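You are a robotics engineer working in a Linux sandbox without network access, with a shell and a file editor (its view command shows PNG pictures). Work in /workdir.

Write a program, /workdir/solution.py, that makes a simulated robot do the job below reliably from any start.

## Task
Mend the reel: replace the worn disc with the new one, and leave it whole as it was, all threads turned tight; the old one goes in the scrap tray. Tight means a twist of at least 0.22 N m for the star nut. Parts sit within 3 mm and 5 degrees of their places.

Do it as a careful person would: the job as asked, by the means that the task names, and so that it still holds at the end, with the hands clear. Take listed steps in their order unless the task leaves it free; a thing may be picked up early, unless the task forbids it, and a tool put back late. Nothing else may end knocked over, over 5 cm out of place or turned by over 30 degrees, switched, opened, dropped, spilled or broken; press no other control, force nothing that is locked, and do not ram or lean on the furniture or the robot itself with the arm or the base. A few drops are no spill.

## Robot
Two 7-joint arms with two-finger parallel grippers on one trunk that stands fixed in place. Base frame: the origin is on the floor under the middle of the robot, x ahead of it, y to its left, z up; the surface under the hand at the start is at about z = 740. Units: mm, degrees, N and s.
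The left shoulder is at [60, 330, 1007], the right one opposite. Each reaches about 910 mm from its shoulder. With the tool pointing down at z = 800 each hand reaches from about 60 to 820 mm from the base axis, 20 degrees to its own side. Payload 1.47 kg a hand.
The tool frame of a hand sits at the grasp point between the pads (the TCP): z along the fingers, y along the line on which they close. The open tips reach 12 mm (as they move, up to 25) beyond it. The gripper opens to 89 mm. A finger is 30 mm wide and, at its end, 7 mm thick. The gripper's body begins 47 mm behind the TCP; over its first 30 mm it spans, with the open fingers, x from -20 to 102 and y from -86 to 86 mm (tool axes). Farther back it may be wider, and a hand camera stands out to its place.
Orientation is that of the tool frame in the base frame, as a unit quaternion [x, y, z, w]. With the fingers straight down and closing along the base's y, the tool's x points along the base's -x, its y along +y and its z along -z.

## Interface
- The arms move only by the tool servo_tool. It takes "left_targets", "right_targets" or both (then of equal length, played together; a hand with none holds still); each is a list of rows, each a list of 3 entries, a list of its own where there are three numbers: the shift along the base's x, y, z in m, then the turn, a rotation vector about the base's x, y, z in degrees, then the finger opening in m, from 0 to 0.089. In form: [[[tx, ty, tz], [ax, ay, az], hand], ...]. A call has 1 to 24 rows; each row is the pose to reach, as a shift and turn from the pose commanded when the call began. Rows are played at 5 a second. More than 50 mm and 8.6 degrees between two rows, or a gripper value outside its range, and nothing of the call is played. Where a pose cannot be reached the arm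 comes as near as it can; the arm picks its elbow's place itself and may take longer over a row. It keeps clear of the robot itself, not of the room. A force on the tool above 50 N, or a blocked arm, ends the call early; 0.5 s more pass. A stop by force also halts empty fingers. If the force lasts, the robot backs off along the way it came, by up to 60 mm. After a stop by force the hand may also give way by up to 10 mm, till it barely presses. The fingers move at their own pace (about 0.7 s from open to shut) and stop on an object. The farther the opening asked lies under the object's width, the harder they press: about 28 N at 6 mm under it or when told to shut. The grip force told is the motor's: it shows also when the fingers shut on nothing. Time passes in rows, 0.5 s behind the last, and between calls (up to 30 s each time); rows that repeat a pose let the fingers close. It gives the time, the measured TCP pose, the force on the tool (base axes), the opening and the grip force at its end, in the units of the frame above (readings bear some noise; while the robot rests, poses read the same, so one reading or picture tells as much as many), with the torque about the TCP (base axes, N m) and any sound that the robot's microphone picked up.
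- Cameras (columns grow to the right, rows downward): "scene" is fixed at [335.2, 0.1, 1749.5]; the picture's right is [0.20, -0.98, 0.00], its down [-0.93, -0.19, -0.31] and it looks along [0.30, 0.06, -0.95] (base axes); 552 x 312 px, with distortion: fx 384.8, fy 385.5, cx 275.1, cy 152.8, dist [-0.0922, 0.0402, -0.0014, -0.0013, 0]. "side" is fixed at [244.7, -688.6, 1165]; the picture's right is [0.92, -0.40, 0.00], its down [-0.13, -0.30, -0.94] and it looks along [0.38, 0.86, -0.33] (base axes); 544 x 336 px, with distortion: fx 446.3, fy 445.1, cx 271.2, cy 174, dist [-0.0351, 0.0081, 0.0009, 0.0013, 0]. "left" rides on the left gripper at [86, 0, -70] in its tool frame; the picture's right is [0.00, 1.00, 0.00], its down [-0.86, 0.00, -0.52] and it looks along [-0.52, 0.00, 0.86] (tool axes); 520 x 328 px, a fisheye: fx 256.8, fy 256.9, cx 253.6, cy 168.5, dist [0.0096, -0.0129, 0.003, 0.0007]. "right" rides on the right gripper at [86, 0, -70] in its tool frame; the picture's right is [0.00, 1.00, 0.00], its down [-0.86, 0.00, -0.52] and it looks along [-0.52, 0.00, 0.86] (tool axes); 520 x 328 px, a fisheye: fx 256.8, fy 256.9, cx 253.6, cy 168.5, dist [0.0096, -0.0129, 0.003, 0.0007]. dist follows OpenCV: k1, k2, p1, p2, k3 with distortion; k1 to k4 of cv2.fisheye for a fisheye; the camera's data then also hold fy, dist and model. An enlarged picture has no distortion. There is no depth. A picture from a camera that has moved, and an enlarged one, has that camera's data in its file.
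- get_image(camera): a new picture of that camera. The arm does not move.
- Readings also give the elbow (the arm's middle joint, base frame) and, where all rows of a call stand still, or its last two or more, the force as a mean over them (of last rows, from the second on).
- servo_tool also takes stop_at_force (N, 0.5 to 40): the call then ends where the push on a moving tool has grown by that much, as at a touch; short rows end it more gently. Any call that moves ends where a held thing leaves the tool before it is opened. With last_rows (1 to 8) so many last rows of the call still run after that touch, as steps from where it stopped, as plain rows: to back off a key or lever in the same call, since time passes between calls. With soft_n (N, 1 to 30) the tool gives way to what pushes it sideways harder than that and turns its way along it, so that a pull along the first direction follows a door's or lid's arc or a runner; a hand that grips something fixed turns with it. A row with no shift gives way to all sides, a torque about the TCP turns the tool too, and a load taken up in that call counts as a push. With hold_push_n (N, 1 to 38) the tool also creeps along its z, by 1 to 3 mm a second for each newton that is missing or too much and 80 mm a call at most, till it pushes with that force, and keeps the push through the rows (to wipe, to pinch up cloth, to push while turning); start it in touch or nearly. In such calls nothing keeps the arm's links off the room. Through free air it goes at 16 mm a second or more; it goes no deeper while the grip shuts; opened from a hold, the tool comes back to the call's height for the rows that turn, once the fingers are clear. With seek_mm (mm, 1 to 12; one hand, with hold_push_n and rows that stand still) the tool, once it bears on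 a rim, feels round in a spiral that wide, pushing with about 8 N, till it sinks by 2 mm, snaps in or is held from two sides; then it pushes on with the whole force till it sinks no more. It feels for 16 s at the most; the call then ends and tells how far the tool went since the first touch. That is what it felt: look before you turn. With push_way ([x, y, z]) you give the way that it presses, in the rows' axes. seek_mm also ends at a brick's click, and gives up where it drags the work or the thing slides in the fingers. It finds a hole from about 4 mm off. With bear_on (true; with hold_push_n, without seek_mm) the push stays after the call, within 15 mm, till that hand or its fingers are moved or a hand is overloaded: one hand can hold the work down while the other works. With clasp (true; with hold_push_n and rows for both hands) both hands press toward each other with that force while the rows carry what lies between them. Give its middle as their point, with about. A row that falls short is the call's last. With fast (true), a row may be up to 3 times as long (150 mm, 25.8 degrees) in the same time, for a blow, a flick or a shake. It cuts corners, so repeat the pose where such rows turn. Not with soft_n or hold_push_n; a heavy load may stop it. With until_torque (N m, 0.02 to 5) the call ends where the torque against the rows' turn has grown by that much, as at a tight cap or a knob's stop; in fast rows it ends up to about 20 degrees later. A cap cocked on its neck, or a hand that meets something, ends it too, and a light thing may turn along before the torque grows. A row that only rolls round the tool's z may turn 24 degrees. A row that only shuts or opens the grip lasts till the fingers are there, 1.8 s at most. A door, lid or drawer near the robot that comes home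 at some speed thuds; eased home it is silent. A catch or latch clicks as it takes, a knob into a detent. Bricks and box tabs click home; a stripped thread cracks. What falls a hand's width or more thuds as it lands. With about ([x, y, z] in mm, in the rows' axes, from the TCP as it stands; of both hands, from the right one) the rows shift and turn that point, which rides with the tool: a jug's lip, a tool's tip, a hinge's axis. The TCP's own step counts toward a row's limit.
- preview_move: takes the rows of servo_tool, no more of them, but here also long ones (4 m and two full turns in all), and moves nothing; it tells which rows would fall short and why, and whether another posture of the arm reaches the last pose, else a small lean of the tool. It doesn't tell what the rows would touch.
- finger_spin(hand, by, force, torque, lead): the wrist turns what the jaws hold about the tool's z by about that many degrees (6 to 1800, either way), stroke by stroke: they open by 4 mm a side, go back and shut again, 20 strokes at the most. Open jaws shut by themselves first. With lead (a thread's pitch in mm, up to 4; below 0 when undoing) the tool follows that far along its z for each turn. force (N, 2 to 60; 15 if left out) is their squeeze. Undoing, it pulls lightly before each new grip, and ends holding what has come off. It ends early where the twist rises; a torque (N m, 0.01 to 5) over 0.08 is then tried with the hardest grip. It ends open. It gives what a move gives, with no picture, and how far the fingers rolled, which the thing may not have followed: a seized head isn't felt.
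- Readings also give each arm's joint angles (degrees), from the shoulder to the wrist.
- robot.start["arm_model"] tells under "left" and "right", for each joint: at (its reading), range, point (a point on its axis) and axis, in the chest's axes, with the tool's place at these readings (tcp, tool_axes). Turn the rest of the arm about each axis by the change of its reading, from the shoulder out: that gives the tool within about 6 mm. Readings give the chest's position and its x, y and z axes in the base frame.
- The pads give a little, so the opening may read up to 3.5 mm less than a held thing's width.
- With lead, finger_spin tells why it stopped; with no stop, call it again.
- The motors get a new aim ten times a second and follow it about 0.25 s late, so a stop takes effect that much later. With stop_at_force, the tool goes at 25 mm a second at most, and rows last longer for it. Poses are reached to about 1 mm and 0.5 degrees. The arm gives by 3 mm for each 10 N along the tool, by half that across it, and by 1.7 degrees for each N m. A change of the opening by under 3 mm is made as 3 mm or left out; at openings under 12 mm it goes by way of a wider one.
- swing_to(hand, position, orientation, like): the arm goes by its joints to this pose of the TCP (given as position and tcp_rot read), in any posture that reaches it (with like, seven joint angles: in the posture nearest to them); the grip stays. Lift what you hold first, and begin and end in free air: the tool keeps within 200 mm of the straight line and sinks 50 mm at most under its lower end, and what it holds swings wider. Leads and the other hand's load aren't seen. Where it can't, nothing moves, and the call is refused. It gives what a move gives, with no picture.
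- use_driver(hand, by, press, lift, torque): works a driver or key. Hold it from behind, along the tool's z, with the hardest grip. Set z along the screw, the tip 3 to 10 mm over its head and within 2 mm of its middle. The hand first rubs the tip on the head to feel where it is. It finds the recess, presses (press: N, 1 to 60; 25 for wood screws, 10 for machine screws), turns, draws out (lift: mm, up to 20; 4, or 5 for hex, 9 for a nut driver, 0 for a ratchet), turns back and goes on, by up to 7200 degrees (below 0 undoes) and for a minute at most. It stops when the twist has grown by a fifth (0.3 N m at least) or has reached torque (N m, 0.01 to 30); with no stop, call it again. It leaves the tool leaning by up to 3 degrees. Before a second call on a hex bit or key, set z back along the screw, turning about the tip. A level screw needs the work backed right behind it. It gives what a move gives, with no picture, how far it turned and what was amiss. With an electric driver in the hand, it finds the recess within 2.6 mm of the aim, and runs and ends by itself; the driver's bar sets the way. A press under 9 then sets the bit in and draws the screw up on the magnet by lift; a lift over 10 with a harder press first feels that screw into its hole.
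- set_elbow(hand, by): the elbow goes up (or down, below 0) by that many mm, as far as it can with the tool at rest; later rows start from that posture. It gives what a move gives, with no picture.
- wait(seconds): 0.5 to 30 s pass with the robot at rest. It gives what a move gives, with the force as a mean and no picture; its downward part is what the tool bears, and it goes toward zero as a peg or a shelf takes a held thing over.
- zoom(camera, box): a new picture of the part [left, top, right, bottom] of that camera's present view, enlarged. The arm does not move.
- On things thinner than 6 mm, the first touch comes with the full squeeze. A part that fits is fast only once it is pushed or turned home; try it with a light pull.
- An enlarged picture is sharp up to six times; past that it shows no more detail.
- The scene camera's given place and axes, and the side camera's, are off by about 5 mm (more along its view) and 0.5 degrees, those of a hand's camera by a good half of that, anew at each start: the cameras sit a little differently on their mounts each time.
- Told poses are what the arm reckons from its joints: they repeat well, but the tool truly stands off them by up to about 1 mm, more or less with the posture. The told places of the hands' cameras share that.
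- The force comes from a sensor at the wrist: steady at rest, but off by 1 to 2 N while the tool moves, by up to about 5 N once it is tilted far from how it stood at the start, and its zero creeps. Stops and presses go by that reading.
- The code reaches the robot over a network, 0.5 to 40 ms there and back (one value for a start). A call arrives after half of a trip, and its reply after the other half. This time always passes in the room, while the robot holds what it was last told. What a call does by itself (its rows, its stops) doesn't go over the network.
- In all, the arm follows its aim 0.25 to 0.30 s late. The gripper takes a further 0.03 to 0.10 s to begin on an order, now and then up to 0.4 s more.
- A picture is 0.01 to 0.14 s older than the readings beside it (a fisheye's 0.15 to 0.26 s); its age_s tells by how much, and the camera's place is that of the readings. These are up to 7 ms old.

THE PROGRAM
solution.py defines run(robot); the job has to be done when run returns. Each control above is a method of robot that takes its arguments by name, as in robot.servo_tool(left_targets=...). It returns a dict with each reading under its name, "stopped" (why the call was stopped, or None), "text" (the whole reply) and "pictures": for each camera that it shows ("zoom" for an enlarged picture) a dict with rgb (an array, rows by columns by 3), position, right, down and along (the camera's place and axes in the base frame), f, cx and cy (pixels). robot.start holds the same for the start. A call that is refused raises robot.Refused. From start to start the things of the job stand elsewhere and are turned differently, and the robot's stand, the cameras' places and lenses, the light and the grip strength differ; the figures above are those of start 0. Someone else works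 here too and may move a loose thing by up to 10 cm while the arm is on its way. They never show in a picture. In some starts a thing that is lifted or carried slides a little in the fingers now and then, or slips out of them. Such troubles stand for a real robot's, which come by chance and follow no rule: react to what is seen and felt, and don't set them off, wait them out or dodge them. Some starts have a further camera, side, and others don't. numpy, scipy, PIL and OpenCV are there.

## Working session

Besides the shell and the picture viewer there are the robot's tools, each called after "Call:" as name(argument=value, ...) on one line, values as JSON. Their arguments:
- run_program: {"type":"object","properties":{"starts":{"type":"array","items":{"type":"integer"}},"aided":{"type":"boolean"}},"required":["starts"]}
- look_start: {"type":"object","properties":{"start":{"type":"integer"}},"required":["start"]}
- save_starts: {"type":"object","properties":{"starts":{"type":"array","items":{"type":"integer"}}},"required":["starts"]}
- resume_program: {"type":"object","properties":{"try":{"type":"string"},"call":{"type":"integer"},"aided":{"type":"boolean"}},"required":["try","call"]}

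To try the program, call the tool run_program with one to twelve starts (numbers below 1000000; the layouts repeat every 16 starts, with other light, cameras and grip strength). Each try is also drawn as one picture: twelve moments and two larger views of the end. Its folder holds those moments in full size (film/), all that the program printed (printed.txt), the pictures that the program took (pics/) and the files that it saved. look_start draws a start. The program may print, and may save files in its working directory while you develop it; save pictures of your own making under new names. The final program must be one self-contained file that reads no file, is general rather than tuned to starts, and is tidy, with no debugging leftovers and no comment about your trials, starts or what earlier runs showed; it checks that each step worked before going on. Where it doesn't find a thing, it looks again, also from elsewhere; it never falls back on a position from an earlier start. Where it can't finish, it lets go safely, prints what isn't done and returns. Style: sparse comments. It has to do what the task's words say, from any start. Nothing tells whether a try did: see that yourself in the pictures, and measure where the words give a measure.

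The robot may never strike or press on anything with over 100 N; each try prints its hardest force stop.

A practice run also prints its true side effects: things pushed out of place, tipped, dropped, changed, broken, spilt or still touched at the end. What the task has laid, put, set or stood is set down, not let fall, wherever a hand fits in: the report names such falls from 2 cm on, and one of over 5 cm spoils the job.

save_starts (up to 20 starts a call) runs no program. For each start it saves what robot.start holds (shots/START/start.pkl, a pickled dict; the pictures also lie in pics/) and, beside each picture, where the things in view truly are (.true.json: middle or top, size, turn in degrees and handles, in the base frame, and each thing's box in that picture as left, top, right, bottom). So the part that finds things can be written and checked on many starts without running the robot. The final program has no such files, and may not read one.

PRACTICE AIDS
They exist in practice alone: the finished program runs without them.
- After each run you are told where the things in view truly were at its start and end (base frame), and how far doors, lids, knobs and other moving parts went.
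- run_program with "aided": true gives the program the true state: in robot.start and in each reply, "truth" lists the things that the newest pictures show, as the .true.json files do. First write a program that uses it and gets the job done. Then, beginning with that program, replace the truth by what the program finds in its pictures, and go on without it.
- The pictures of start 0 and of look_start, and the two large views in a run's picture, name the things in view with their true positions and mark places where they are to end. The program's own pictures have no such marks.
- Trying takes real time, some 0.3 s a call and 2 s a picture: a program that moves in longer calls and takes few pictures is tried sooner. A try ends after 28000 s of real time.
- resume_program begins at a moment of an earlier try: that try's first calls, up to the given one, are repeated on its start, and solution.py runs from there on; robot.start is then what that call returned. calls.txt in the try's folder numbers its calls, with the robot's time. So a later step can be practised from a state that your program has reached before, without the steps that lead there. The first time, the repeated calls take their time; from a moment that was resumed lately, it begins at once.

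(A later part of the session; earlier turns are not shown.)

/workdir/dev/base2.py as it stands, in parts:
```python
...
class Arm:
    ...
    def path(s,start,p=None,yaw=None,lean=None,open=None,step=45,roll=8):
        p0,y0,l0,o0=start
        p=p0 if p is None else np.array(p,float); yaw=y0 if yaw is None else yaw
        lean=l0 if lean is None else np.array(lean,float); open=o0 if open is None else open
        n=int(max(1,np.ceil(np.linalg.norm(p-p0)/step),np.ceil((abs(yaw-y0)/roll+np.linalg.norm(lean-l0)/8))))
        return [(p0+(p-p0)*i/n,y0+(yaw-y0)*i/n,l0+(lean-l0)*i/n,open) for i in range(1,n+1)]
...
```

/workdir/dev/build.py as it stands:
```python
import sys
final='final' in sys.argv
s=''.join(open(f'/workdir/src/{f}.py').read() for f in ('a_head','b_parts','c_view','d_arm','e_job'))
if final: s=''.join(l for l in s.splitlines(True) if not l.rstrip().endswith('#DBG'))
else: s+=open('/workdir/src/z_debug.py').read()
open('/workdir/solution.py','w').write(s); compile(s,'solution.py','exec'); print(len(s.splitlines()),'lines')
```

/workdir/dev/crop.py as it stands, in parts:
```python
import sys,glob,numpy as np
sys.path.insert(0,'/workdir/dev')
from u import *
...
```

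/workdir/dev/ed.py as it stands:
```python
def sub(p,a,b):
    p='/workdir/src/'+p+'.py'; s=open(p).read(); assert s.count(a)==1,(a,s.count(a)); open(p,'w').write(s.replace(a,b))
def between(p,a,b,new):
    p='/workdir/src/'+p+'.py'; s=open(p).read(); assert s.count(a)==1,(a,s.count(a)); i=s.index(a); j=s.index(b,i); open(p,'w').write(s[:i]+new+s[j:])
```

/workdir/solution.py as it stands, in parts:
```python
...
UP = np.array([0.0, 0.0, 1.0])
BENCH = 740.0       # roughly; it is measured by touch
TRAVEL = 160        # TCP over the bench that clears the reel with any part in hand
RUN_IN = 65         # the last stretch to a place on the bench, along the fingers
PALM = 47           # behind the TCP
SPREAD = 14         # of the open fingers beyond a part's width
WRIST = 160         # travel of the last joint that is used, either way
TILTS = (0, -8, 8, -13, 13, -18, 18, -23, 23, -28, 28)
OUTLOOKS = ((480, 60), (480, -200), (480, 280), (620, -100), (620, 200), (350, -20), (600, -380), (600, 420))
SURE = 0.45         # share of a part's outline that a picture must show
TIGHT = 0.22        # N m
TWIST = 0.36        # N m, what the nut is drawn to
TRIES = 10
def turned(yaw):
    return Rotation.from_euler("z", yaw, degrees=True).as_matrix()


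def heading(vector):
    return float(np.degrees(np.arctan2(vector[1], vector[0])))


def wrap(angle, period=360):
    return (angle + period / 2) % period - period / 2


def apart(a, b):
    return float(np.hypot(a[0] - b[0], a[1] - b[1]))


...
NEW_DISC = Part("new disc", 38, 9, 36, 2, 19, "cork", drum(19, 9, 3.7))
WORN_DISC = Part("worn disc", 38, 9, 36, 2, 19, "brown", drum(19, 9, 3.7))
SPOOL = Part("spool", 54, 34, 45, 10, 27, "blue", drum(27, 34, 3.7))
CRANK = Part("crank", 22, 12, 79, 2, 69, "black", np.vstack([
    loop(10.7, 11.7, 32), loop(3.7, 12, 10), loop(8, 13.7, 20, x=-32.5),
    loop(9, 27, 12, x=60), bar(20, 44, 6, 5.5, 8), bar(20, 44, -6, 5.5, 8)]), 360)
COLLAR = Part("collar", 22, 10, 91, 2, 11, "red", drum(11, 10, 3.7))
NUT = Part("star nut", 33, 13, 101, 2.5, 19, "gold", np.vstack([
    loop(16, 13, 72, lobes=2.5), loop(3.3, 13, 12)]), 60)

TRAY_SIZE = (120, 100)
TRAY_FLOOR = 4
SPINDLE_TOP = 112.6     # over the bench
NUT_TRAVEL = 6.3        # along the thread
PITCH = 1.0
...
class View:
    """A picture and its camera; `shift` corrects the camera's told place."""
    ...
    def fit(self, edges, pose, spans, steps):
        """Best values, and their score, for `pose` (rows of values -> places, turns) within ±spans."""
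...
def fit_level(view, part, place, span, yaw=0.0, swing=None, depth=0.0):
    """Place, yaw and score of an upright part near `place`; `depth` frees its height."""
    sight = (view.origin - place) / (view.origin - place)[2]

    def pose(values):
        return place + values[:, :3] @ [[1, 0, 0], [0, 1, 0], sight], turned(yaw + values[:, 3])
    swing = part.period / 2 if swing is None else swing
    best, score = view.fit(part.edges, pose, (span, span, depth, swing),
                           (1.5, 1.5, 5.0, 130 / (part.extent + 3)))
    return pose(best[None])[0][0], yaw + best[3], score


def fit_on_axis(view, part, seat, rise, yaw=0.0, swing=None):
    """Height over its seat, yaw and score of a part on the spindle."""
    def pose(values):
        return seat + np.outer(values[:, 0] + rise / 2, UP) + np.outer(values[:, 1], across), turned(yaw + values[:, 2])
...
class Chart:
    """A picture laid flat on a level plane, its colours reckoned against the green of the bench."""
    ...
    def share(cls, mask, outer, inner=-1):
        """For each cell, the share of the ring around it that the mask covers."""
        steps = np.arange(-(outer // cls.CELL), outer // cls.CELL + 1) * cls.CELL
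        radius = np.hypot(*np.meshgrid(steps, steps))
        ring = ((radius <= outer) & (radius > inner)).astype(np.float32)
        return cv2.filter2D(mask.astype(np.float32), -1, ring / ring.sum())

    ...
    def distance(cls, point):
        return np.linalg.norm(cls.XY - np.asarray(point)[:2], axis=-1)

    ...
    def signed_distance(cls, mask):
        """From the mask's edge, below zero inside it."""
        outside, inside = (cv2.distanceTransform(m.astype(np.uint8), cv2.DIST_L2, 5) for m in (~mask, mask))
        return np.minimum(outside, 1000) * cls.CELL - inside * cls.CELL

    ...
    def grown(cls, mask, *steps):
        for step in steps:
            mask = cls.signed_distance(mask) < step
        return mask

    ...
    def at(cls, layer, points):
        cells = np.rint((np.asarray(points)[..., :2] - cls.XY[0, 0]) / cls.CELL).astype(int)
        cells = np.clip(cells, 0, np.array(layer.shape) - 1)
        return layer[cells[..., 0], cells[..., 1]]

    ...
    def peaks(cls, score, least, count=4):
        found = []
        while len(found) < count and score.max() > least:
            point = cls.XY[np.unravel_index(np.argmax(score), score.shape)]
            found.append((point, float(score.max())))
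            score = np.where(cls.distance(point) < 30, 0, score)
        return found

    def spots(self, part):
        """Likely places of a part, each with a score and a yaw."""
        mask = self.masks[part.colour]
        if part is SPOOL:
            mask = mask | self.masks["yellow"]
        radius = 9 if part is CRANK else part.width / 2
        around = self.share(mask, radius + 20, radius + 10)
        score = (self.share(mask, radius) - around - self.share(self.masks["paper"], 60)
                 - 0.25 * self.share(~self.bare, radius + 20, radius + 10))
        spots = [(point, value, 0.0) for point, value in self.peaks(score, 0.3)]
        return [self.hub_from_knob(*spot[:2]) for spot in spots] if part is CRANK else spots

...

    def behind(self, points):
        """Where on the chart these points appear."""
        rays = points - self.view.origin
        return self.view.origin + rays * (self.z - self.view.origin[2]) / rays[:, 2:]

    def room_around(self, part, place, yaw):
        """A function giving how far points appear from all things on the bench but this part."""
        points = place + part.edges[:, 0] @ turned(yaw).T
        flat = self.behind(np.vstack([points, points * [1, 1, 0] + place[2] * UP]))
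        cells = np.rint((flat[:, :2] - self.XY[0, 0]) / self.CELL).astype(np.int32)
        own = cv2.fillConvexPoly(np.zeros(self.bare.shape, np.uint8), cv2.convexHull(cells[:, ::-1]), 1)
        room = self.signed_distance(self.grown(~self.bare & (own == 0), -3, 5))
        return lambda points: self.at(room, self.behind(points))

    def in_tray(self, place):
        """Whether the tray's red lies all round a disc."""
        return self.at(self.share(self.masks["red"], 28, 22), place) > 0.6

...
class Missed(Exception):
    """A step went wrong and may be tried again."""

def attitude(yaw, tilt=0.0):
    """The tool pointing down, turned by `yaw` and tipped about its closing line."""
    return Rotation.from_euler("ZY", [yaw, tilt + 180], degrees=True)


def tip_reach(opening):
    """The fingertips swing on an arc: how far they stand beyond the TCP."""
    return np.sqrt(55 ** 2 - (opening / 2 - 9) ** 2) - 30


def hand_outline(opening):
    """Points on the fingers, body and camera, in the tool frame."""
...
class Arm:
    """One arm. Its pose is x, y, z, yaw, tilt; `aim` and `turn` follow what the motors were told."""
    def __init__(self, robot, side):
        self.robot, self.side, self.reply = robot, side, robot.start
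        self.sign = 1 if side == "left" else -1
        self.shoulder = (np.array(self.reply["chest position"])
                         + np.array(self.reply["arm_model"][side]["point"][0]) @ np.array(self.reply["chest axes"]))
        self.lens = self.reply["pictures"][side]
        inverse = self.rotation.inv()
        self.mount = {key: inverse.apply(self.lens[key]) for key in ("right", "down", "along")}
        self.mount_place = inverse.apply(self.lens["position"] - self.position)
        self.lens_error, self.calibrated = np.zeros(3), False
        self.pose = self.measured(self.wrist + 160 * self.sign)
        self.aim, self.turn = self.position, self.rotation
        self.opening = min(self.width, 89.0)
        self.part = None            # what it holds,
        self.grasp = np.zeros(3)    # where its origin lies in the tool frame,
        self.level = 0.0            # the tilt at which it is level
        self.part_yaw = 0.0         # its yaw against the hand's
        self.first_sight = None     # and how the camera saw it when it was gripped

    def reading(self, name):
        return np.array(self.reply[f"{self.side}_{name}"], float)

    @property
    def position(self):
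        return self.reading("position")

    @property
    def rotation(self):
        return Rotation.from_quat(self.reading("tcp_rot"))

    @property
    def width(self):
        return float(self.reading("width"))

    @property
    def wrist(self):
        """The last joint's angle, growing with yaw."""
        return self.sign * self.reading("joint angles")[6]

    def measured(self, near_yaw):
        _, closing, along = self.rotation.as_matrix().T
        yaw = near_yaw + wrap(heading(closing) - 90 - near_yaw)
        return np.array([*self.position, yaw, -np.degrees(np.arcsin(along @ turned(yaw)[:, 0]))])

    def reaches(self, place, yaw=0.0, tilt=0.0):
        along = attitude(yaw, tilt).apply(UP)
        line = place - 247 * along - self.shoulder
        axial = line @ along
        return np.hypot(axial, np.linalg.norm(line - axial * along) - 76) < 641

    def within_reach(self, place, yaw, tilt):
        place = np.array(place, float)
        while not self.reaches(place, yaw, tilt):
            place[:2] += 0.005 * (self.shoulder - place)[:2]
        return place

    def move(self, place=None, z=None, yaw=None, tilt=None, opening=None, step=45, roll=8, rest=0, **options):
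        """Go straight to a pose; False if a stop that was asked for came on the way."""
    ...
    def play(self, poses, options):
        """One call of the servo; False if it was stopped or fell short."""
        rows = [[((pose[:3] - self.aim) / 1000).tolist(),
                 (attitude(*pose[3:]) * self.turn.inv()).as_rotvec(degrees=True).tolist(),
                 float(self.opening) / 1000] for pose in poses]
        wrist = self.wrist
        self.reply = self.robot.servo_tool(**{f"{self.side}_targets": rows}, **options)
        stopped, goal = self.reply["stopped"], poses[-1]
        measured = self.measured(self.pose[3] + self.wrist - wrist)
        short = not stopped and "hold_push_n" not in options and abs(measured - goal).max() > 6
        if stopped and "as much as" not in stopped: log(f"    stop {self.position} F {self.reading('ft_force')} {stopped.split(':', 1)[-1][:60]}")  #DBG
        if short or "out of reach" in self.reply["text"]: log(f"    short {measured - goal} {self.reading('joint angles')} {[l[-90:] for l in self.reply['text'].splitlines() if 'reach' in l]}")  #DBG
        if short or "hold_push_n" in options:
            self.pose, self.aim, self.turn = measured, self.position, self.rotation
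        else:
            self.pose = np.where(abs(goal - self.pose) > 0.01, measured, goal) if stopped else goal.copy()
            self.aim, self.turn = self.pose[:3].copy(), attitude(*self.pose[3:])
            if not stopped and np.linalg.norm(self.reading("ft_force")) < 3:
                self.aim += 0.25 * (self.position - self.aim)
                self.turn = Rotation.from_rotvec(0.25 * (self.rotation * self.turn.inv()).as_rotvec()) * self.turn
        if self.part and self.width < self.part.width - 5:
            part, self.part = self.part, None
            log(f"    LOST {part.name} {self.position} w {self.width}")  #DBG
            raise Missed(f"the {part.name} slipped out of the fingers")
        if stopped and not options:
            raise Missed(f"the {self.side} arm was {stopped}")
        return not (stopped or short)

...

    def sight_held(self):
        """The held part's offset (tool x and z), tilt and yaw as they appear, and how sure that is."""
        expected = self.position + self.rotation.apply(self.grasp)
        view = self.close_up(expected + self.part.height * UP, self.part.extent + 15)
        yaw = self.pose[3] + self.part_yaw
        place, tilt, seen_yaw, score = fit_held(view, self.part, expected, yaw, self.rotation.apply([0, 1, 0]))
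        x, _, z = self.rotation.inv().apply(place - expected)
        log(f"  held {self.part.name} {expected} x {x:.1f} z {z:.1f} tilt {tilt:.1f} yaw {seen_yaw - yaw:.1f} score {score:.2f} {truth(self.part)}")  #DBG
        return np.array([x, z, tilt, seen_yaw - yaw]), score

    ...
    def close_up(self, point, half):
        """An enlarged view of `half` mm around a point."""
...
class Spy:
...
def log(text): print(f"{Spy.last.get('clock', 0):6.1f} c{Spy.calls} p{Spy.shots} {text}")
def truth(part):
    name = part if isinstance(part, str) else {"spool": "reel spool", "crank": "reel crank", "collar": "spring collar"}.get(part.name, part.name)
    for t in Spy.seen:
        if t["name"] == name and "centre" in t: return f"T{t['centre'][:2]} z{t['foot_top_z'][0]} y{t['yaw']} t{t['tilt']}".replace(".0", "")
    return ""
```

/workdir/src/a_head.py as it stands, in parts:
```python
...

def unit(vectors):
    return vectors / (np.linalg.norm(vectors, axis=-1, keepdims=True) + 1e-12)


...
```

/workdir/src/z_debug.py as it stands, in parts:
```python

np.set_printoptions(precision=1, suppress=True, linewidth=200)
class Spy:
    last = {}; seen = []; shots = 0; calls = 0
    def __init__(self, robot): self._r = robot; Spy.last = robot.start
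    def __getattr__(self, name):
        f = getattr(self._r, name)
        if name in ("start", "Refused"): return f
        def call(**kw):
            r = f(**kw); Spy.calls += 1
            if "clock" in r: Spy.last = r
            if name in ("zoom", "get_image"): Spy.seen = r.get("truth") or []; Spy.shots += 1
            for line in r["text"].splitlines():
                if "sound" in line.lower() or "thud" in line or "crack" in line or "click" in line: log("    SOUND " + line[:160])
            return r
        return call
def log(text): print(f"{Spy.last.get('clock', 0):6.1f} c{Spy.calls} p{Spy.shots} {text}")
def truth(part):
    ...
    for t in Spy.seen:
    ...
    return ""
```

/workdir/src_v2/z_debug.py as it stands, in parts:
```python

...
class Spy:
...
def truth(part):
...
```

View /tmp/m.png

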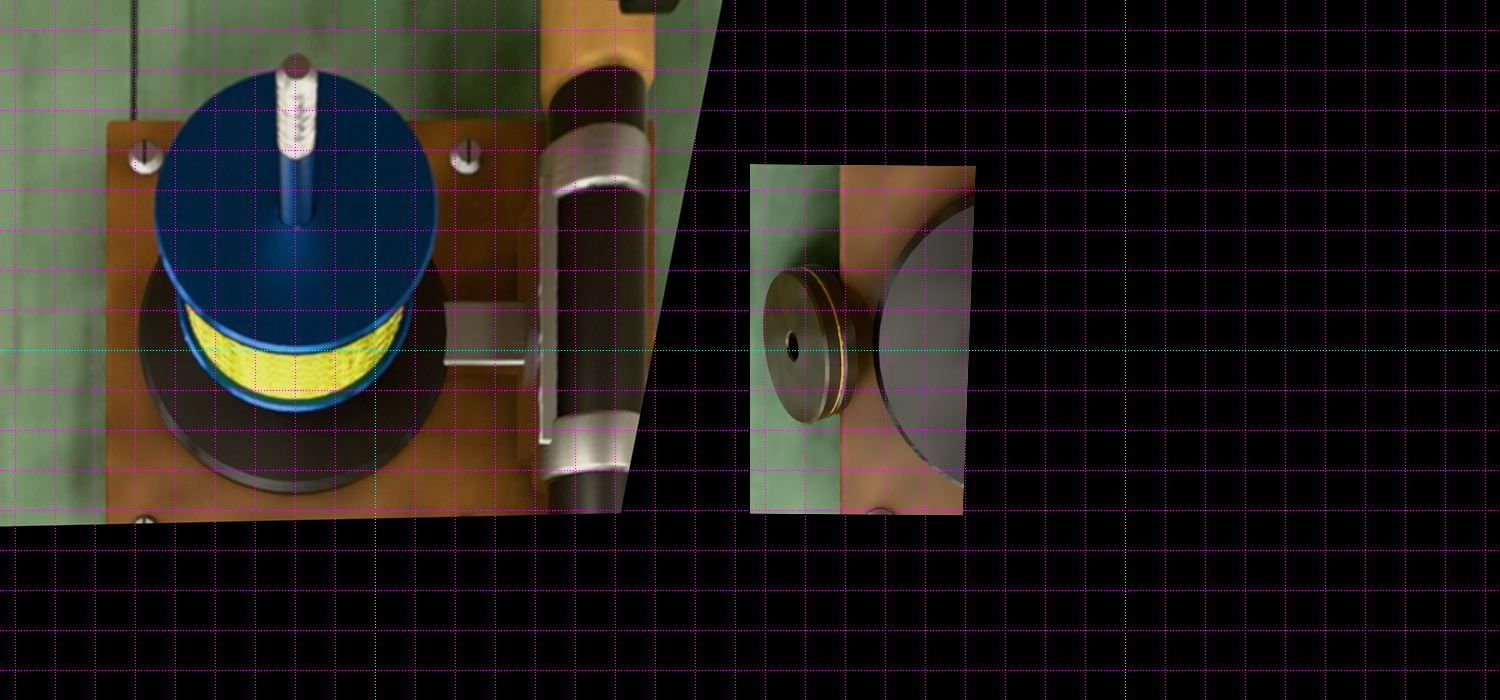

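```bash
cd /workdir && python3 - <<'EOF'
import sys; sys.path.insert(0,'dev')
from ed import *
sub('d_arm','''def attitude(''','''class Slipped(Missed):
    def __init__(self, part, place):
        super().__init__(f"the {part.name} slipped out of the fingers")
        self.part, self.place = part, place


def attitude(''')
sub('d_arm','"""The tool pointing down, turned by `yaw` and tipped about its closing line."""','"""The tool pointing down, turned by `yaw` and tipped about its closing line, the camera up."""')
between('d_arm','        self.part = None            # what','    def reading','''        self.part = None            # what it holds,
        self.span = 0.0             # how wide that is between the pads,
        self.grasp = np.zeros(3)    # its origin
        self.part_turn = np.eye(3)  # and its axes in the tool frame,
        self.first_sight = None     # and how the camera saw it when it was gripped

''')
sub('d_arm','''    @property
    def wrist(self):
        """The last joint's angle, growing with yaw."""
        return self.sign * self.reading("joint angles")[6]
''','''    @property
    def joints(self):
        return self.reading("joint angles")

    @property
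    def wrist(self):
        """The last joint's angle, growing with yaw."""
        return self.sign * self.joints[6]

    @property
    def level(self):
        """The tilt at which the held part is level."""
        x, _, z = self.part_turn[:, 2]
        level = heading((-z, x))
        return level if self.part is CRANK else wrap(level - 30, 180) + 30

    def held_turn(self, yaw, tilt):
        return attitude(yaw, tilt).as_matrix() @ self.part_turn

    def hang(self, yaw, tilt):
        """From the TCP to the spot under the held part's middle that is level with its lowest point."""
        points = np.vstack([self.part.middle, self.part.edges[:, :3]]) @ self.part_turn.T + self.grasp
        points = attitude(yaw, tilt).apply(np.vstack([points, hand_outline(self.span)]))
        return np.array([*points[0, :2], points[:, 2].min()])
''')
sub('d_arm','''    def reaches(self''','''    def take_stock(self, yaw):
        self.pose, self.aim, self.turn = self.measured(yaw), self.position, self.rotation

    def reaches(self''')
sub('d_arm','''            self.pose, self.aim, self.turn = measured, self.position, self.rotation
        else:''','''            self.take_stock(measured[3])
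        else:''')
between('d_arm','        if self.part and self.width < self.part.width','    def sight_held','''        if self.part and self.width < self.span - 6:
            part, self.part = self.part, None
            log(f"    LOST {part.name} {self.position} w {self.width}")  #DBG
            raise Slipped(part, self.position)
        if stopped and not options:
            raise Missed(f"the {self.side} arm was {stopped}")
        return not (stopped or short)

    def swing(self, place, yaw):
        """Go by the joints into the posture that reaches far: upper arm forward, elbow up."""
        log(f"    swing {self.side} {self.joints} {self.position}")  #DBG
        self.reply = self.robot.swing_to(hand=self.side, position=[float(v) for v in place],
                                         orientation=attitude(yaw).as_quat().tolist(),
                                         like=[0, 30, 15, 95, 5, 65, float(self.sign * yaw - 160)])
        log(f"       -> {self.joints} {self.position}")  #DBG
        self.take_stock(yaw)

    def raise_elbow(self):
        log(f"    elbow {self.reading('elbow')} {self.joints} {self.position}")  #DBG
        self.reply = self.robot.set_elbow(hand=self.side, by=120)
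        log(f"       -> {self.reading('elbow')} {self.joints} {self.position}")  #DBG
        self.take_stock(self.pose[3])

    def lower(self, z, step=4, force=4, way=-UP):
        """Feel the way down to `z`; how far above it the tool came to rest."""
        self.move(self.pose[:3] + way * (z - self.pose[2]) / way[2], step=step, stop_at_force=force)
        return self.position[2] - z

    def grip(self, part, span):
        self.move(opening=max(span - 12, 0))
        if part is not NUT or abs(self.width - 33) > 1: log(f"  grip {part.name} {self.position} w {self.width} f {self.reading('finger_force')} F {self.reading('ft_force')}")  #DBG
        if not -3.5 < self.width - span < 5:
            self.move(opening=min(89, max(span, self.width) + SPREAD))
            raise Missed(f"the fingers did not close on the {part.name}")
        self.span = self.width

    def hold(self, part, place, turn):
        inverse = attitude(*self.pose[3:]).inv().as_matrix()
        self.part, self.grasp, self.part_turn = part, inverse @ (place - self.pose[:3]), inverse @ turn

    def release(self):
        self.part = None
        self.move(opening=self.span + SPREAD)

''')
sub('d_arm','yaw = self.pose[3] + self.part_yaw','yaw = heading(self.held_turn(*self.pose[3:])[:, 0])')
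sub('a_head','''TILTS = (0, -8, 8, -13, 13, -18, 18, -23, 23, -28, 28)
''','''TILTS = (0, -8, 8, -13, 13, -18, 18, -23, 23, -28, 28)
TILT_RANGE = (-30, 56)  # in which the hand stays off the bench
''')
sub('a_head','TRAVEL = 160        # TCP over the bench that clears the reel with any part in hand','TRAVEL = 160        # TCP over the bench that clears the reel')
sub('a_head','''def unit(''','''def outside_box(x, y, half_x, half_y):
    return np.maximum(abs(x) - half_x, abs(y) - half_y)


def unit(''')
sub('b_parts','''TRAY_SIZE = (120, 100)
TRAY_FLOOR = 4
''','''TRAY_SIZE = (120, 100, 24)
TRAY_FLOOR = 4
BASE_SIZE = (150, 120, 16)
''')
EOF
cat > src/e_job.py <<'EOF'
# ---------------------------------------------------------------- the job

@dataclass
class Sighting:
    place: np.ndarray
    turn: np.ndarray
    view: View = None
    mounted: bool = False

    @property
    def yaw(self):
        return heading(self.turn[:, 0])

    @property
    def upright(self):
        return self.turn[2, 2] > 0.999


@dataclass
class Grasp:
    cost: float
    arm: Arm
    yaw: float
    tilt: float
    tcp: np.ndarray
    span: float

    @property
    def way(self):
        return attitude(self.yaw, self.tilt).apply(UP)


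class Job:
    def __init__(self, robot):
        self.robot = robot
        self.arms = [Arm(robot, "left"), Arm(robot, "right")]
        self.main = self.arms[0]
        self.bench = BENCH
        self.axis = self.tray = self.tray_yaw = self.crank_yaw = self.card_gap = None
        self.last = {}          # where each part was last seen or left
        self.fallen = set()     # parts that have not been set down since they slipped
        self.tried = []         # places and yaws of moves to the bench that came to nothing
        self.bare = self.paper = np.zeros(Chart.XY.shape[:2], bool)

    def steps(self):
        yield "find the reel", self.survey
        for part in (NUT, COLLAR, CRANK, SPOOL):
            yield f"take off the {part.name}", partial(self.strip, part)
        yield "put the worn disc in the scrap tray", self.scrap
        for part in (NEW_DISC, SPOOL, CRANK, COLLAR):
            yield f"put on the {part.name}", partial(self.mount, part)
        yield "screw on the star nut and tighten it", self.fasten

    def persist(self, step):
        """Repeat a step until it finds itself done."""
        for _ in range(TRIES):
            try:
                self.free_hands()
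                if step():
                    return True
            except (Missed, self.robot.Refused) as trouble:
                print(f"Trying again: {trouble}")
                if isinstance(trouble, Slipped):
                    self.fallen.add(trouble.part)
                    self.last[trouble.part] = Sighting(trouble.place, np.eye(3))
        return False

    def free_hands(self):
        for arm in self.arms:
            if arm.part:
                self.park(arm)
            elif arm.pose[2] < self.bench + TRAVEL - 1:
                arm.move(opening=min(89, max(arm.opening, arm.width + SPREAD * (arm.opening < arm.width - 3))))
                self.rise(arm)

    # ------------------------------------------------------------ getting about

    def nearest(self, spot):
        return min(self.arms, key=lambda arm: apart(arm.shoulder, spot))

    def looker(self, spot):
        return self.main if self.main.reaches([*spot[:2], self.bench + TRAVEL]) else self.nearest(spot)

    def seat(self, part):
        return np.array([*self.axis, self.bench + part.seat])

    def clear_height(self, arm, tilt):
        """The TCP's height over the bench at which hand and load pass over the reel."""
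        return SPINDLE_TOP + 6 - arm.hang(0, tilt)[2] if arm.part else TRAVEL

    def rise(self, arm):
        z = self.bench + self.clear_height(arm, arm.pose[4])
        if arm.pose[2] < z - 1:
            if abs(arm.pose[4]) > 2 and arm.pose[2] < self.bench + RUN_IN and apart(arm.pose, self.axis) > 25:
                arm.move(arm.pose[:3] - RUN_IN * arm.rotation.apply(UP), step=15)
            arm.move(arm.within_reach([*arm.pose[:2], z], *arm.pose[3:]), step=15 if arm.part else 25)

    def withdraw(self, arm):
        rest = np.array([440, 480 * arm.sign, self.bench + 260])
        if np.linalg.norm(arm.pose[:3] - rest) > 1:
            self.rise(arm)
            arm.move(rest, yaw=90 * arm.sign, tilt=0)

    def hover(self, arm, spot, yaw=None, tilt=0.0, height=None, opening=None):
        """Bring one hand over a spot, as near as it reaches, with the other out of the way."""
        for other in self.arms:
            if other is not arm:
                self.withdraw(other)
        self.rise(arm)
        yaw = 90 * arm.sign if yaw is None else yaw
        height = height or max(self.clear_height(arm, step) for step in np.linspace(arm.pose[4], tilt, 5))
        place = arm.within_reach([*spot[:2], self.bench + height], yaw, tilt)
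        if not arm.part and arm.joints[1] < 0 and apart(place, arm.shoulder) > 470:
            arm.move(z=max(arm.pose[2], self.bench + 230))
            arm.swing(arm.within_reach([*place[:2], self.bench + 230], yaw, 0), yaw)
        if abs(arm.pose - [*place, yaw, tilt]).max() > 0.3 or opening not in (None, arm.opening):
            arm.move(place, yaw=yaw, tilt=tilt, opening=opening, rest=1)
            log(f"      hover {arm.side} {arm.pose} j {arm.joints}")  #DBG

    def approach(self, grasp, opening=None):
        start = grasp.tcp - RUN_IN * grasp.way
        self.hover(grasp.arm, start, grasp.yaw, grasp.tilt, opening=opening)
        grasp.arm.move(start, step=25)

    def yaws(self, arm, yaw, period):
        """Hand yaws that are `yaw` and some periods, the handiest first."""
        first = 55 + (arm.sign * yaw - 55) % period
        return sorted(arm.sign * np.arange(first, 305, period), key=lambda option: abs(abs(option) - 90))

    def grip_yaws(self, arm, part, yaw):
        return self.yaws(arm, yaw, min(part.period, 180)) if part.period else self.yaws(arm, 0, 10)

    def reel_yaw(self):
        return self.yaws(self.main, self.crank_yaw, 180)[0]

    # ------------------------------------------------------------ room

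    def blocks(self):
        """Middle, turn and size of the reel's base and of the tray."""
        turn = turned(self.crank_yaw + 90)
        yield [*self.axis, self.bench] + 25 * turn[:, 0], turn, BASE_SIZE
        if self.tray is not None:
            yield np.array([*self.tray, self.bench]), turned(self.tray_yaw), TRAY_SIZE

    def solids(self, points):
        """For each thing of known shape: how far these points lie outside its outline, and its height."""
        for middle, turn, size in self.blocks():
            x, y, _ = ((points - middle) @ turn).T
            outside = outside_box(x, y, size[0] / 2, size[1] / 2)
            if size is TRAY_SIZE:
                yield from ((outside, TRAY_FLOOR), (abs(outside + 2.5) - 2.5, size[2]))
            else:
                yield from ((outside, size[2]), (outside_box(x - 50, y, 14, 70), 43), (outside_box(x - 25, y, 12, 7), 34))
        radius = np.linalg.norm(points[:, :2] - self.axis, axis=1)
        yield from ((radius - 40, 24), (radius - 12, 36), (radius - 3, SPINDLE_TOP))
        for part, found in self.last.items():
            if found.mounted:
                yield radius - part.width / 2, part.seat + part.height

    def risk(self, points, room):
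        """What it costs to put the hand's points here: inf at tall things, by degrees at low ones."""
        height = points[:, 2] - self.bench
        if (Chart.at(self.card_gap, points) + 0.25 * height).min() < 2 or height.min() < 0.5:
            return np.inf
        risk = 0.0
        for outside, top in self.solids(points):
            depth = np.minimum(3 - outside, top + 1 - height).max()
            if depth > 0:
                risk += 10 + 12 * depth if depth < 4 else np.inf
        gaps, height = room(points[height < 44]), height[height < 44]
        return risk + 2.5 * np.clip(8 - gaps[height < 27].min(initial=8), 0, 20) + np.clip(6 - gaps.min(initial=6), 0, 12)

    def plan(self, options, room):
        """The safest and plainest of these grasps, if there is any."""
        for grasp in options:
            grasp.cost += abs(grasp.tilt) + abs(abs(grasp.yaw) - 90) / 30
            grasp.cost += sum(max(0, 40 - 2 * abs(wrap(grasp.yaw - yaw, 180)))
                              for spot, yaw in self.tried if apart(spot, grasp.tcp) < 20)
        best, least = None, np.inf
        for grasp in sorted(options, key=lambda grasp: grasp.cost):
            if grasp.cost < least and all(grasp.arm.reaches(grasp.tcp - back * grasp.way, grasp.yaw, grasp.tilt)
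                                          for back in (0, RUN_IN)):
                outline = np.vstack([hand_outline(grasp.span), hand_outline(grasp.span + SPREAD)])
                cost = grasp.cost + self.risk(grasp.tcp + attitude(grasp.yaw, grasp.tilt).apply(outline), room)
                if cost < least:
                    best, least = grasp, cost
        if best and least > 1: log(f"  plan cost {least:.1f} ({best.cost:.1f}) {best.arm.side} yaw {best.yaw:.0f} tilt {best.tilt:.0f} span {best.span} tcp {best.tcp}")  #DBG
        return best

    def upright_grasps(self, part, found, favourite):
        for arm, tilt in itertools.product(self.arms, TILTS):
            for yaw in self.grip_yaws(arm, part, found.yaw):
                tcp = found.place - attitude(yaw, tilt).apply(grasp_of(part, tilt))
                yield Grasp(15 * (arm is not favourite or tilt != 0), arm, yaw, tilt, tcp, part.width)

    def any_grasps(self, part, found, favourite):
        """Grasps of a part that lies anyhow; best are those from which tilting the hand rights it."""
        along, across, bore = found.turn.T
        if part is CRANK:
            handles = [(part.middle, across, part.width), (KNOB + 6 * UP, along, 18)]
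        else:
            handles = [(part.middle, unit(np.cross(UP, bore)), part.width)]
        for point, closing, span in [*handles, (part.middle, bore, part.height)]:
            slope = np.degrees(np.arcsin(min(abs(closing[2]), 1)))
            for arm in self.arms if slope < 35 else []:
                for yaw, tilt in itertools.product(self.yaws(arm, heading(closing) - 90, 180), TILTS):
                    rotation = attitude(yaw, tilt)
                    x, y, z = rotation.inv().apply(bore)
                    level = heading((-z, x)) if part is CRANK else wrap(heading((-z, x)) - 30, 180) + 30
                    left = 90 if abs(y) > 0.7 else abs(level - np.clip(level, *TILT_RANGE))
                    cost = slope + 2 * np.clip(left - 25, 0, 35) + 15 * (arm is not favourite)
                    for shift, depth in itertools.product((0,) if span == 18 else (0, -10, 10), (5, 2.5)):
                        tcp = found.place + found.turn @ point - rotation.apply([shift, 0, tip_reach(span) - depth])
                        yield Grasp(cost + abs(shift) / 2 + 10 - 2 * depth, arm, yaw, tilt, tcp, span)

    def free_spot(self, part, arms):
        """An open place on the bench that these arms reach, with nothing on the way to it from the reel."""
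        room = Chart.signed_distance(~self.bare)
        reach, in_way = Chart.distance(self.axis), 0
        for other, found in self.last.items():
            if other is not part and not found.mounted:
                room = np.minimum(room, Chart.distance(found.place) - other.extent)
                way = Chart.distance(found.place) + apart(found.place, self.axis) - reach
                in_way += np.clip(other.extent + part.extent - way, 0, 60)
        if self.tray is not None:
            room = np.minimum(room, Chart.distance(self.tray) - 80)
        room = np.minimum(np.minimum(room - part.extent, self.card_gap - 80), reach - 105)
        for arm in arms:
            room = np.where(abs(Chart.distance(arm.shoulder) - 500) < 160, room, -1)
        cost = (reach + 0.3 * np.max([Chart.distance(arm.shoulder) for arm in arms], axis=0)
                + 30 * np.maximum(40 - room, 0) + 2 * in_way)
        cell = np.unravel_index(np.argmin(np.where(room > 15, cost, np.inf)), cost.shape)
        if room[cell] <= 15:
            raise Missed(f"no room on the bench for the {part.name}")
        return np.array([*Chart.XY[cell], self.bench])

    # ------------------------------------------------------------ looking

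    def outlooks(self):
        """Wide views from one place after another."""
        for spot in OUTLOOKS:
            arm = self.nearest(spot)
            self.hover(arm, spot, 60 * arm.sign, height=270)
            yield arm, arm.view()

    def survey(self):
        views = [View(self.robot.start["pictures"][arm.side]) for arm in self.arms]
        for views in itertools.chain([views], ([view] for _, view in self.outlooks())):
            reels, discs = [], []
            for view in views:
                chart = Chart(view, self.bench + 5)
                self.bare, self.paper = self.bare | chart.bare, self.paper | chart.masks["paper"]
                discs += chart.spots(NEW_DISC)
                reels += Chart(view, self.bench + 68).reels()
                self.see_tray(view)
            card = Chart.grown(Chart.share(self.paper & ~self.bare, 10) > 0.6, 30, -30) & ~self.bare
            self.card_gap = Chart.signed_distance(Chart.grown(card, -25, 25))
            if discs and NEW_DISC not in self.last:
                self.last[NEW_DISC] = Sighting(np.append(max(discs, key=lambda disc: disc[1])[0], self.bench), np.eye(3))
            for spot, _ in sorted(reels, key=lambda reel: -reel[1])[:2]:
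                if Chart.at(self.card_gap, spot) > 20 and self.measure_reel(spot):
                    return True
        raise Missed("the reel is not in sight")

    def see_tray(self, view):
        trays = Chart(view, self.bench + 16).trays()
        if trays:
            self.tray, self.tray_yaw = trays[0]
        return bool(trays)

    def calibrate(self, arm, part, place, height):
        """Look at a part from two opposite sides: the mean is its place, the rest the camera's error."""
        seen = []
        arm.lens_error = np.zeros(3)
        for yaw in (270, 90):
            self.hover(arm, place, yaw * arm.sign, height=height)
            view = arm.close_up(place + part.height * UP, part.extent + 18)
            found, part_yaw, score = fit_level(view, part, place, 9, depth=10)
            log(f"  calibrate {found} yaw {part_yaw:.1f} score {score:.2f}")  #DBG
            if score < SURE:
                raise Missed(f"lost sight of the {part.name}")
            seen.append((found + part.height * UP, view.origin))
        top = (seen[0][0][2] + seen[1][0][2]) / 2
        faces = [origin + (face - origin) * (top - origin[2]) / (face - origin)[2] for face, origin in seen]
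        if apart(*faces) > 16:
            raise Missed(f"the {part.name} has moved")
        place = np.array([*np.mean(faces, axis=0)[:2], place[2]])
        arm.lens_error = arm.rotation.inv().apply(place + part.height * UP - faces[1])
        arm.calibrated = True
        log(f"  lens error {arm.side} {arm.lens_error} place {place}")  #DBG
        return place

    def measure_reel(self, spot):
        arm = self.main = self.nearest(spot)
        place = np.array([*spot, self.bench + NUT.seat])
        self.hover(arm, spot, height=230, opening=60)
        found, _, score = fit_level(arm.close_up(place, 65), NUT, place, 33, depth=10)
        log(f"  reel {spot} -> {found} score {score:.2f}")  #DBG
        if score < SURE:
            return False
        self.axis = self.calibrate(arm, NUT, np.append(found[:2], place[2]), 190)[:2]
        error = self.nut_top() - (self.bench + NUT.seat + NUT.height)
        if abs(error) > 12:
            raise Missed("the top of the reel is not where it was seen")
        self.bench += error
        arm.lens_error += arm.rotation.inv().apply(error * UP)
        self.hover(arm, self.axis, height=190, opening=60)
        _, self.crank_yaw, score = fit_on_axis(arm.close_up(self.seat(CRANK), 85), CRANK, self.seat(CRANK), 0)
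        log(f"  bench {self.bench:.2f} crank {self.crank_yaw:.1f} score {score:.2f} tray {self.tray}")  #DBG
        for part in (NUT, COLLAR, CRANK, SPOOL, WORN_DISC):
            self.last[part] = Sighting(self.seat(part), np.eye(3), mounted=True)
        return True

    def nut_top(self):
        """Height of the nut's top, by touch."""
        arm, tips = self.main, tip_reach(0)
        top = self.bench + NUT.seat + NUT.height
        self.hover(arm, self.axis, opening=0)
        if arm.lower(top + tips + 4) > 2:
            arm.move(z=arm.pose[2] + 3)
        arm.lower(top + tips - 14, step=1, force=3)
        top = arm.position[2] - tips - 0.5
        self.rise(arm)
        return top

    def see_mounted(self, part, yaw):
        self.hover(self.main, self.axis, yaw, opening=part.width + SPREAD)
        seat = self.seat(part)
        rise = SPINDLE_TOP - part.seat
        view = self.main.close_up(seat + (rise / 2 + part.height) * UP, part.extent + 12 + rise / 4)
        height, yaw, score = fit_on_axis(view, part, seat, rise)
        log(f"  mounted? {part.name} +{height:.1f} yaw {yaw:.1f} score {score:.2f} {truth(part)}")  #DBG
        return Sighting(seat + height * UP, turned(yaw), view, True) if score > SURE - 0.09 else None

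    def see_level(self, arm, part, near, span=15):
        """The part, if it stands upright about where it is expected."""
        view = arm.close_up(near.place, part.extent + span + 12)
        place, yaw, score = fit_level(view, part, near.place, span, near.yaw, min(30, part.period))
        log(f"  level? {part.name} {near.place} -> {place} yaw {yaw:.1f} score {score:.2f} {truth(part)}")  #DBG
        return Sighting(place, turned(yaw)) if score > SURE else None

    def see_anyhow(self, arm, part, view):
        """The part, however it lies, if this wide view shows it."""
        return None

    def sightings(self, part):
        near = self.last.get(part)
        if near and apart(near.place, self.axis) > 60:
            arm = self.looker(near.place)
            self.hover(arm, near.place, opening=part.width + SPREAD)
            if part not in self.fallen:
                yield self.see_level(arm, part, Sighting(np.append(near.place[:2], min(near.place[2], self.bench + 5)), near.turn))
            yield self.see_anyhow(arm, part, arm.view())
        for yaw in self.yaws(self.main, self.crank_yaw, 180):
            yield self.see_mounted(part, yaw)
            yield self.see_anyhow(self.main, part, self.main.view())
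        for arm, view in self.outlooks():
            yield self.see_anyhow(arm, part, view)

    def locate(self, part):
        found = next(filter(None, self.sightings(part)), None)
        if found is None:
            self.robot.get_image(camera="scene"); log(f"GIVE UP {part.name} {truth(part)}"); raise RuntimeError("lost")  #DBG
            raise Missed(f"the {part.name} is not in sight")
        self.last[part] = found
        return found

    # ------------------------------------------------------------ handling

    def pick(self, part, found, favourite):
        """Lift a loose part, upright in the favoured hand if that can be."""
        looker = self.looker(found.place)
        if apart(looker.pose, found.place) > 80:
            self.hover(looker, found.place)
        room = Chart(looker.view(), self.bench).room_around(part, found.place, found.turn, self.blocks())
        grasp = self.plan(list((self.upright_grasps if found.upright else self.any_grasps)(part, found, favourite)), room)
        if grasp is None:
            raise Missed(f"no hand can get at the {part.name}")
        arm = grasp.arm
        self.tried.append((grasp.tcp, grasp.yaw))
        if found.upright and not arm.calibrated:
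            self.calibrate(arm, part, found.place, TRAVEL)
        self.approach(grasp, grasp.span + SPREAD)
        if found.upright:
            again = self.see_level(arm, part, found, 9)
            if again is None or apart(again.place, found.place) > 6:
                raise Missed(f"the {part.name} has been moved")
            if grasp.tilt == 0:
                arm.move([*again.place[:2], arm.pose[2] - 10], yaw=grasp.yaw + wrap(again.yaw - found.yaw, 60), rest=1)
                found = again
        if arm.lower(grasp.tcp[2], way=grasp.way) > 2.5:
            raise Missed(f"the fingers met something beside the {part.name}")
        arm.grip(part, grasp.span)
        self.tried.pop()
        arm.hold(part, found.place, found.turn)
        arm.first_sight = arm.sight_held()[0] if found.upright and arm is self.main and grasp.tilt == 0 else None
        self.rise(arm)
        return arm

    def set_down(self, arm, place, yaw, tilt):
        part, tcp = arm.part, place - arm.hang(yaw, tilt)
        grasp = Grasp(0, arm, yaw, tilt, tcp + 12 * UP, arm.span)
        self.approach(grasp)
        if arm.lower(grasp.tcp[2], step=5, way=grasp.way) > 3:
            self.bare = self.bare & (Chart.distance(place) > 30)
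            raise Missed(f"something lies where the {part.name} was to go")
        gap = arm.lower(tcp[2] - 8, step=1.5, force=3) - 8
        log(f"  set down {part.name} at {place} yaw {yaw:.0f} tilt {tilt:.0f} level {arm.level:.0f} gap {gap:.1f}")  #DBG
        self.last[part] = Sighting(place, turned(heading(arm.held_turn(yaw, tilt)[:, 0])))
        self.fallen.discard(part)
        arm.release()
        self.rise(arm)

    def park(self, arm):
        """Set down what a hand holds, as nearly level as the hand can tilt; discs where either arm reaches them."""
        arms = self.arms if arm.part in (NEW_DISC, WORN_DISC) or arm is not self.main else [arm]
        tilt = 0 if abs(arm.part_turn[1, 2]) > 0.7 else np.clip(arm.level, *TILT_RANGE)
        yaw = arm.sign * 90 if tilt > 28 or arm.part is NUT else arm.pose[3]
        self.set_down(arm, self.free_spot(arm.part, arms), yaw, tilt)

    def fetch(self, part, found):
        """Take a part upright in the main hand, or else move it to where that can be done."""
        arm = self.pick(part, found, self.main)
        if arm.first_sight is None:
            self.park(arm)
        return arm.part is not None

    def grip_mounted(self, part, found):
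        """Take hold of a part on the spindle; a disc lies so deep that only a tilted hand gets round it."""
        arm = self.main
        rise = found.place[2] - self.seat(part)[2]
        place = self.seat(part) + (rise if rise > 4 else 0) * UP
        yaw = self.grip_yaws(arm, part, found.yaw)[0] if part.period else self.reel_yaw()
        tilt = 26 if part in (NEW_DISC, WORN_DISC) else 0
        tcp = place - attitude(yaw, tilt).apply(grasp_of(part, tilt)) - (1.5 if tilt else 0) * UP
        self.hover(arm, tcp, yaw, tilt, opening=part.width + SPREAD)
        if arm.lower(tcp[2]) > 3:
            raise Missed(f"the fingers met something on the way to the {part.name}")
        arm.grip(part, part.width)
        return place

    def take_off(self, part, found):
        arm, place = self.main, self.grip_mounted(part, found)
        if part is NUT:
            place = self.unscrew(place)
        arm.hold(part, place, turned(arm.pose[3] if part is NUT else found.yaw))
        self.last[part] = Sighting(place, found.turn)
        self.rise(arm)
        return arm

    def over_spindle(self, yaw):
        """Bring the held part's bore just over the spindle, and see that it still sits in the fingers as it did."""
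        arm, part = self.main, self.main.part
        self.hover(arm, self.axis - arm.hang(yaw, 0)[:2], yaw)
        sight, score = arm.sight_held()
        x, z, tilt, _ = sight - arm.first_sight
        if score < SURE - 0.1 or abs(tilt) > 8 or abs(x + z) > 4 or abs(z) > 8:
            raise Missed(f"the {part.name} has shifted in the fingers")

    def push_home(self, underside):
        """Slide the held part down the spindle, feeling for the bore wherever it catches."""
        arm = self.main
        hang = attitude(*arm.pose[3:]).apply(arm.grasp)[2]
        deepest = -np.inf if arm.pose[4] > 10 else self.bench + SPINDLE_TOP - PALM
        goal = max(underside - hang, deepest)
        for _ in range(3):
            arm.lower(goal - 2, force=5)
            if arm.position[2] < goal + 3.2:
                break
            before = arm.position  #DBG
            arm.move(rest=1, hold_push_n=5, seek_mm=4, push_way=[0, 0, -1])
            log(f"  seek {before} -> {arm.position}")  #DBG
        log(f"  home {arm.part.name} {arm.position} over goal {arm.position[2] - goal:.1f}")  #DBG
        if arm.position[2] + hang > max(self.bench + SPINDLE_TOP - 8, underside + 3.2):
            raise Missed(f"the {arm.part.name} does not go onto the spindle")
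        self.last[arm.part] = Sighting(self.seat(arm.part), np.eye(3), mounted=True)
        self.fallen.discard(arm.part)

    # ------------------------------------------------------------ the nut

    def regrip(self, way, underside):
        """Take the nut anew, with as much of the wrist's travel ahead as its lobes allow."""
        arm = self.main
        arm.move(opening=NUT.width + SPREAD)
        if arm.joints[1] > 25 and abs(arm.joints[2]) > 50:
            arm.raise_elbow()
        back = 60 * ((WRIST + way * arm.wrist) // 60)
        arm.move(yaw=arm.pose[3] - way * back, roll=23)
        arm.move([*self.axis, underside + NUT.hold + tip_reach(NUT.width)])
        arm.grip(NUT, NUT.width)

    def unscrew(self, place):
        """Turn the gripped nut until it lifts; where its underside then is."""
        arm, seat = self.main, self.seat(NUT)[2]
        underside = place[2]
        for _ in range(14):
            by = WRIST - arm.wrist
            arm.move(yaw=arm.pose[3] + by, roll=23)
            underside += PITCH * by / 360
            if underside > seat + NUT_TRAVEL:
                underside = seat + NUT_TRAVEL
                hang, start = arm.pose[2] - underside, arm.pose[2]
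                if arm.move(z=start + 9, step=1.5, stop_at_force=6):
                    return np.array([*self.axis, arm.pose[2] - hang])
                arm.move(z=start)
            self.regrip(1, underside)
        raise Missed("the star nut does not come off")

    def screw(self, underside):
        """Turn the gripped nut down until it bears the full twist."""
        arm, seat = self.main, self.seat(NUT)[2]
        for _ in range(16):
            if arm.wrist + WRIST < 70:
                self.regrip(-1, underside)
            rise, yaw = underside - seat, arm.pose[3]
            arm.move(z=arm.pose[2] - (1.5 if rise > NUT_TRAVEL - 1.5 else 0.4))
            free = arm.move(yaw=yaw - (arm.wrist + WRIST), roll=23 if rise > 1.5 else 13, until_torque=0.1)
            underside = max(seat, underside - PITCH * (yaw - arm.pose[3]) / 360)
            if not free: log(f"  screw rise {underside - seat:.1f} F {arm.reading('ft_force')} w {arm.width}")  #DBG
            if not free and self.tighten(underside):
                return
        raise Missed("the star nut does not draw tight")

    def tighten(self, underside):
        """Turn in small steps, reading the torque that each one takes; False if it does not build up."""
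        arm = self.main
        if arm.wrist + WRIST < 70:
            self.regrip(-1, underside)
        twists, width = [0.0, 0.0], arm.width
        for count in range(16):
            arm.move(yaw=arm.pose[3] - 4)
            twists.append(arm.reading("moment")[2])
            twist, yielding = np.mean(twists[-3:]), arm.width > width + 1
            if twist > (TIGHT + 0.05 if yielding else TWIST):
                log(f"  tight {(np.array(twists) * 100).astype(int)} w {width} {arm.width}")  #DBG
                return True
            if yielding or count > 5 and twist < 0.08:
                break
        log(f"  not tight {(np.array(twists) * 100).astype(int)} w {width} {arm.width}")  #DBG
        return False

    # ------------------------------------------------------------ the steps

    def strip(self, part):
        found = self.locate(part)
        if found.upright and found.place[2] < self.bench + 3:
            return True
        self.park(self.take_off(part, found) if found.mounted else self.pick(part, found, self.main))
        return False

    def scrap(self):
        if self.tray is None and not any(self.see_tray(view) for _, view in self.outlooks()):
            raise Missed("the scrap tray is not in sight")
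        found = self.locate(WORN_DISC)
        if found.mounted:
            arm = self.take_off(WORN_DISC, found)
        elif (found.upright and WORN_DISC not in self.fallen
              and Chart(self.looker(found.place).view(), self.bench + TRAY_FLOOR).in_tray(found.place)):
            return True
        else:
            arm = self.pick(WORN_DISC, found, self.nearest(self.tray))
        for _ in range(3):
            place = np.array([*self.tray, self.bench + TRAY_FLOOR + 1])
            options = [Grasp(abs(tilt - arm.level), arm, yaw, tilt, place - arm.hang(yaw, tilt) + UP, arm.span)
                       for yaw in self.yaws(arm, 0, 10) for tilt in arm.level + np.array([0, -6, 6, -12, 12])
                       if TILT_RANGE[0] < tilt < 42]
            grasp = self.plan(options, lambda points: np.full(len(points), np.inf))
            if grasp is None or abs(arm.part_turn[1, 2]) > 0.3:
                self.park(arm)
                return False
            self.hover(arm, grasp.tcp - RUN_IN * grasp.way, grasp.yaw, grasp.tilt)
            view = arm.view()
            if not (self.see_tray(view) or Chart(view, self.bench + TRAY_FLOOR).in_tray(place)):
                break
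            log(f"  tray {self.tray} {truth('scrap tray')}")  #DBG
            if apart(self.tray, place) < 10:
                self.tried.append((grasp.tcp, grasp.yaw))
                self.set_down(arm, place - UP, grasp.yaw, grasp.tilt)
                return False
        self.tray = None
        raise Missed("lost sight of the scrap tray")

    def mount(self, part):
        arm, seat = self.main, self.seat(part)
        found = self.locate(part)
        if found.mounted:
            askew = wrap(self.crank_yaw - found.yaw) if part is CRANK else 0
            if found.place[2] - seat[2] < 4 and abs(askew) < 2.5 and part not in self.fallen:
                return True
            arm.hold(part, self.grip_mounted(part, found), found.turn)
            if part in self.fallen:
                arm.move(z=arm.pose[2] + 8)
            arm.move(yaw=np.clip(arm.sign * (arm.pose[3] + askew), 40, 320) * arm.sign)
        elif self.fetch(part, found):
            yaw = self.reel_yaw()
            if part is CRANK:
                yaw = self.crank_yaw - heading(arm.held_turn(0, 0)[:, 0])
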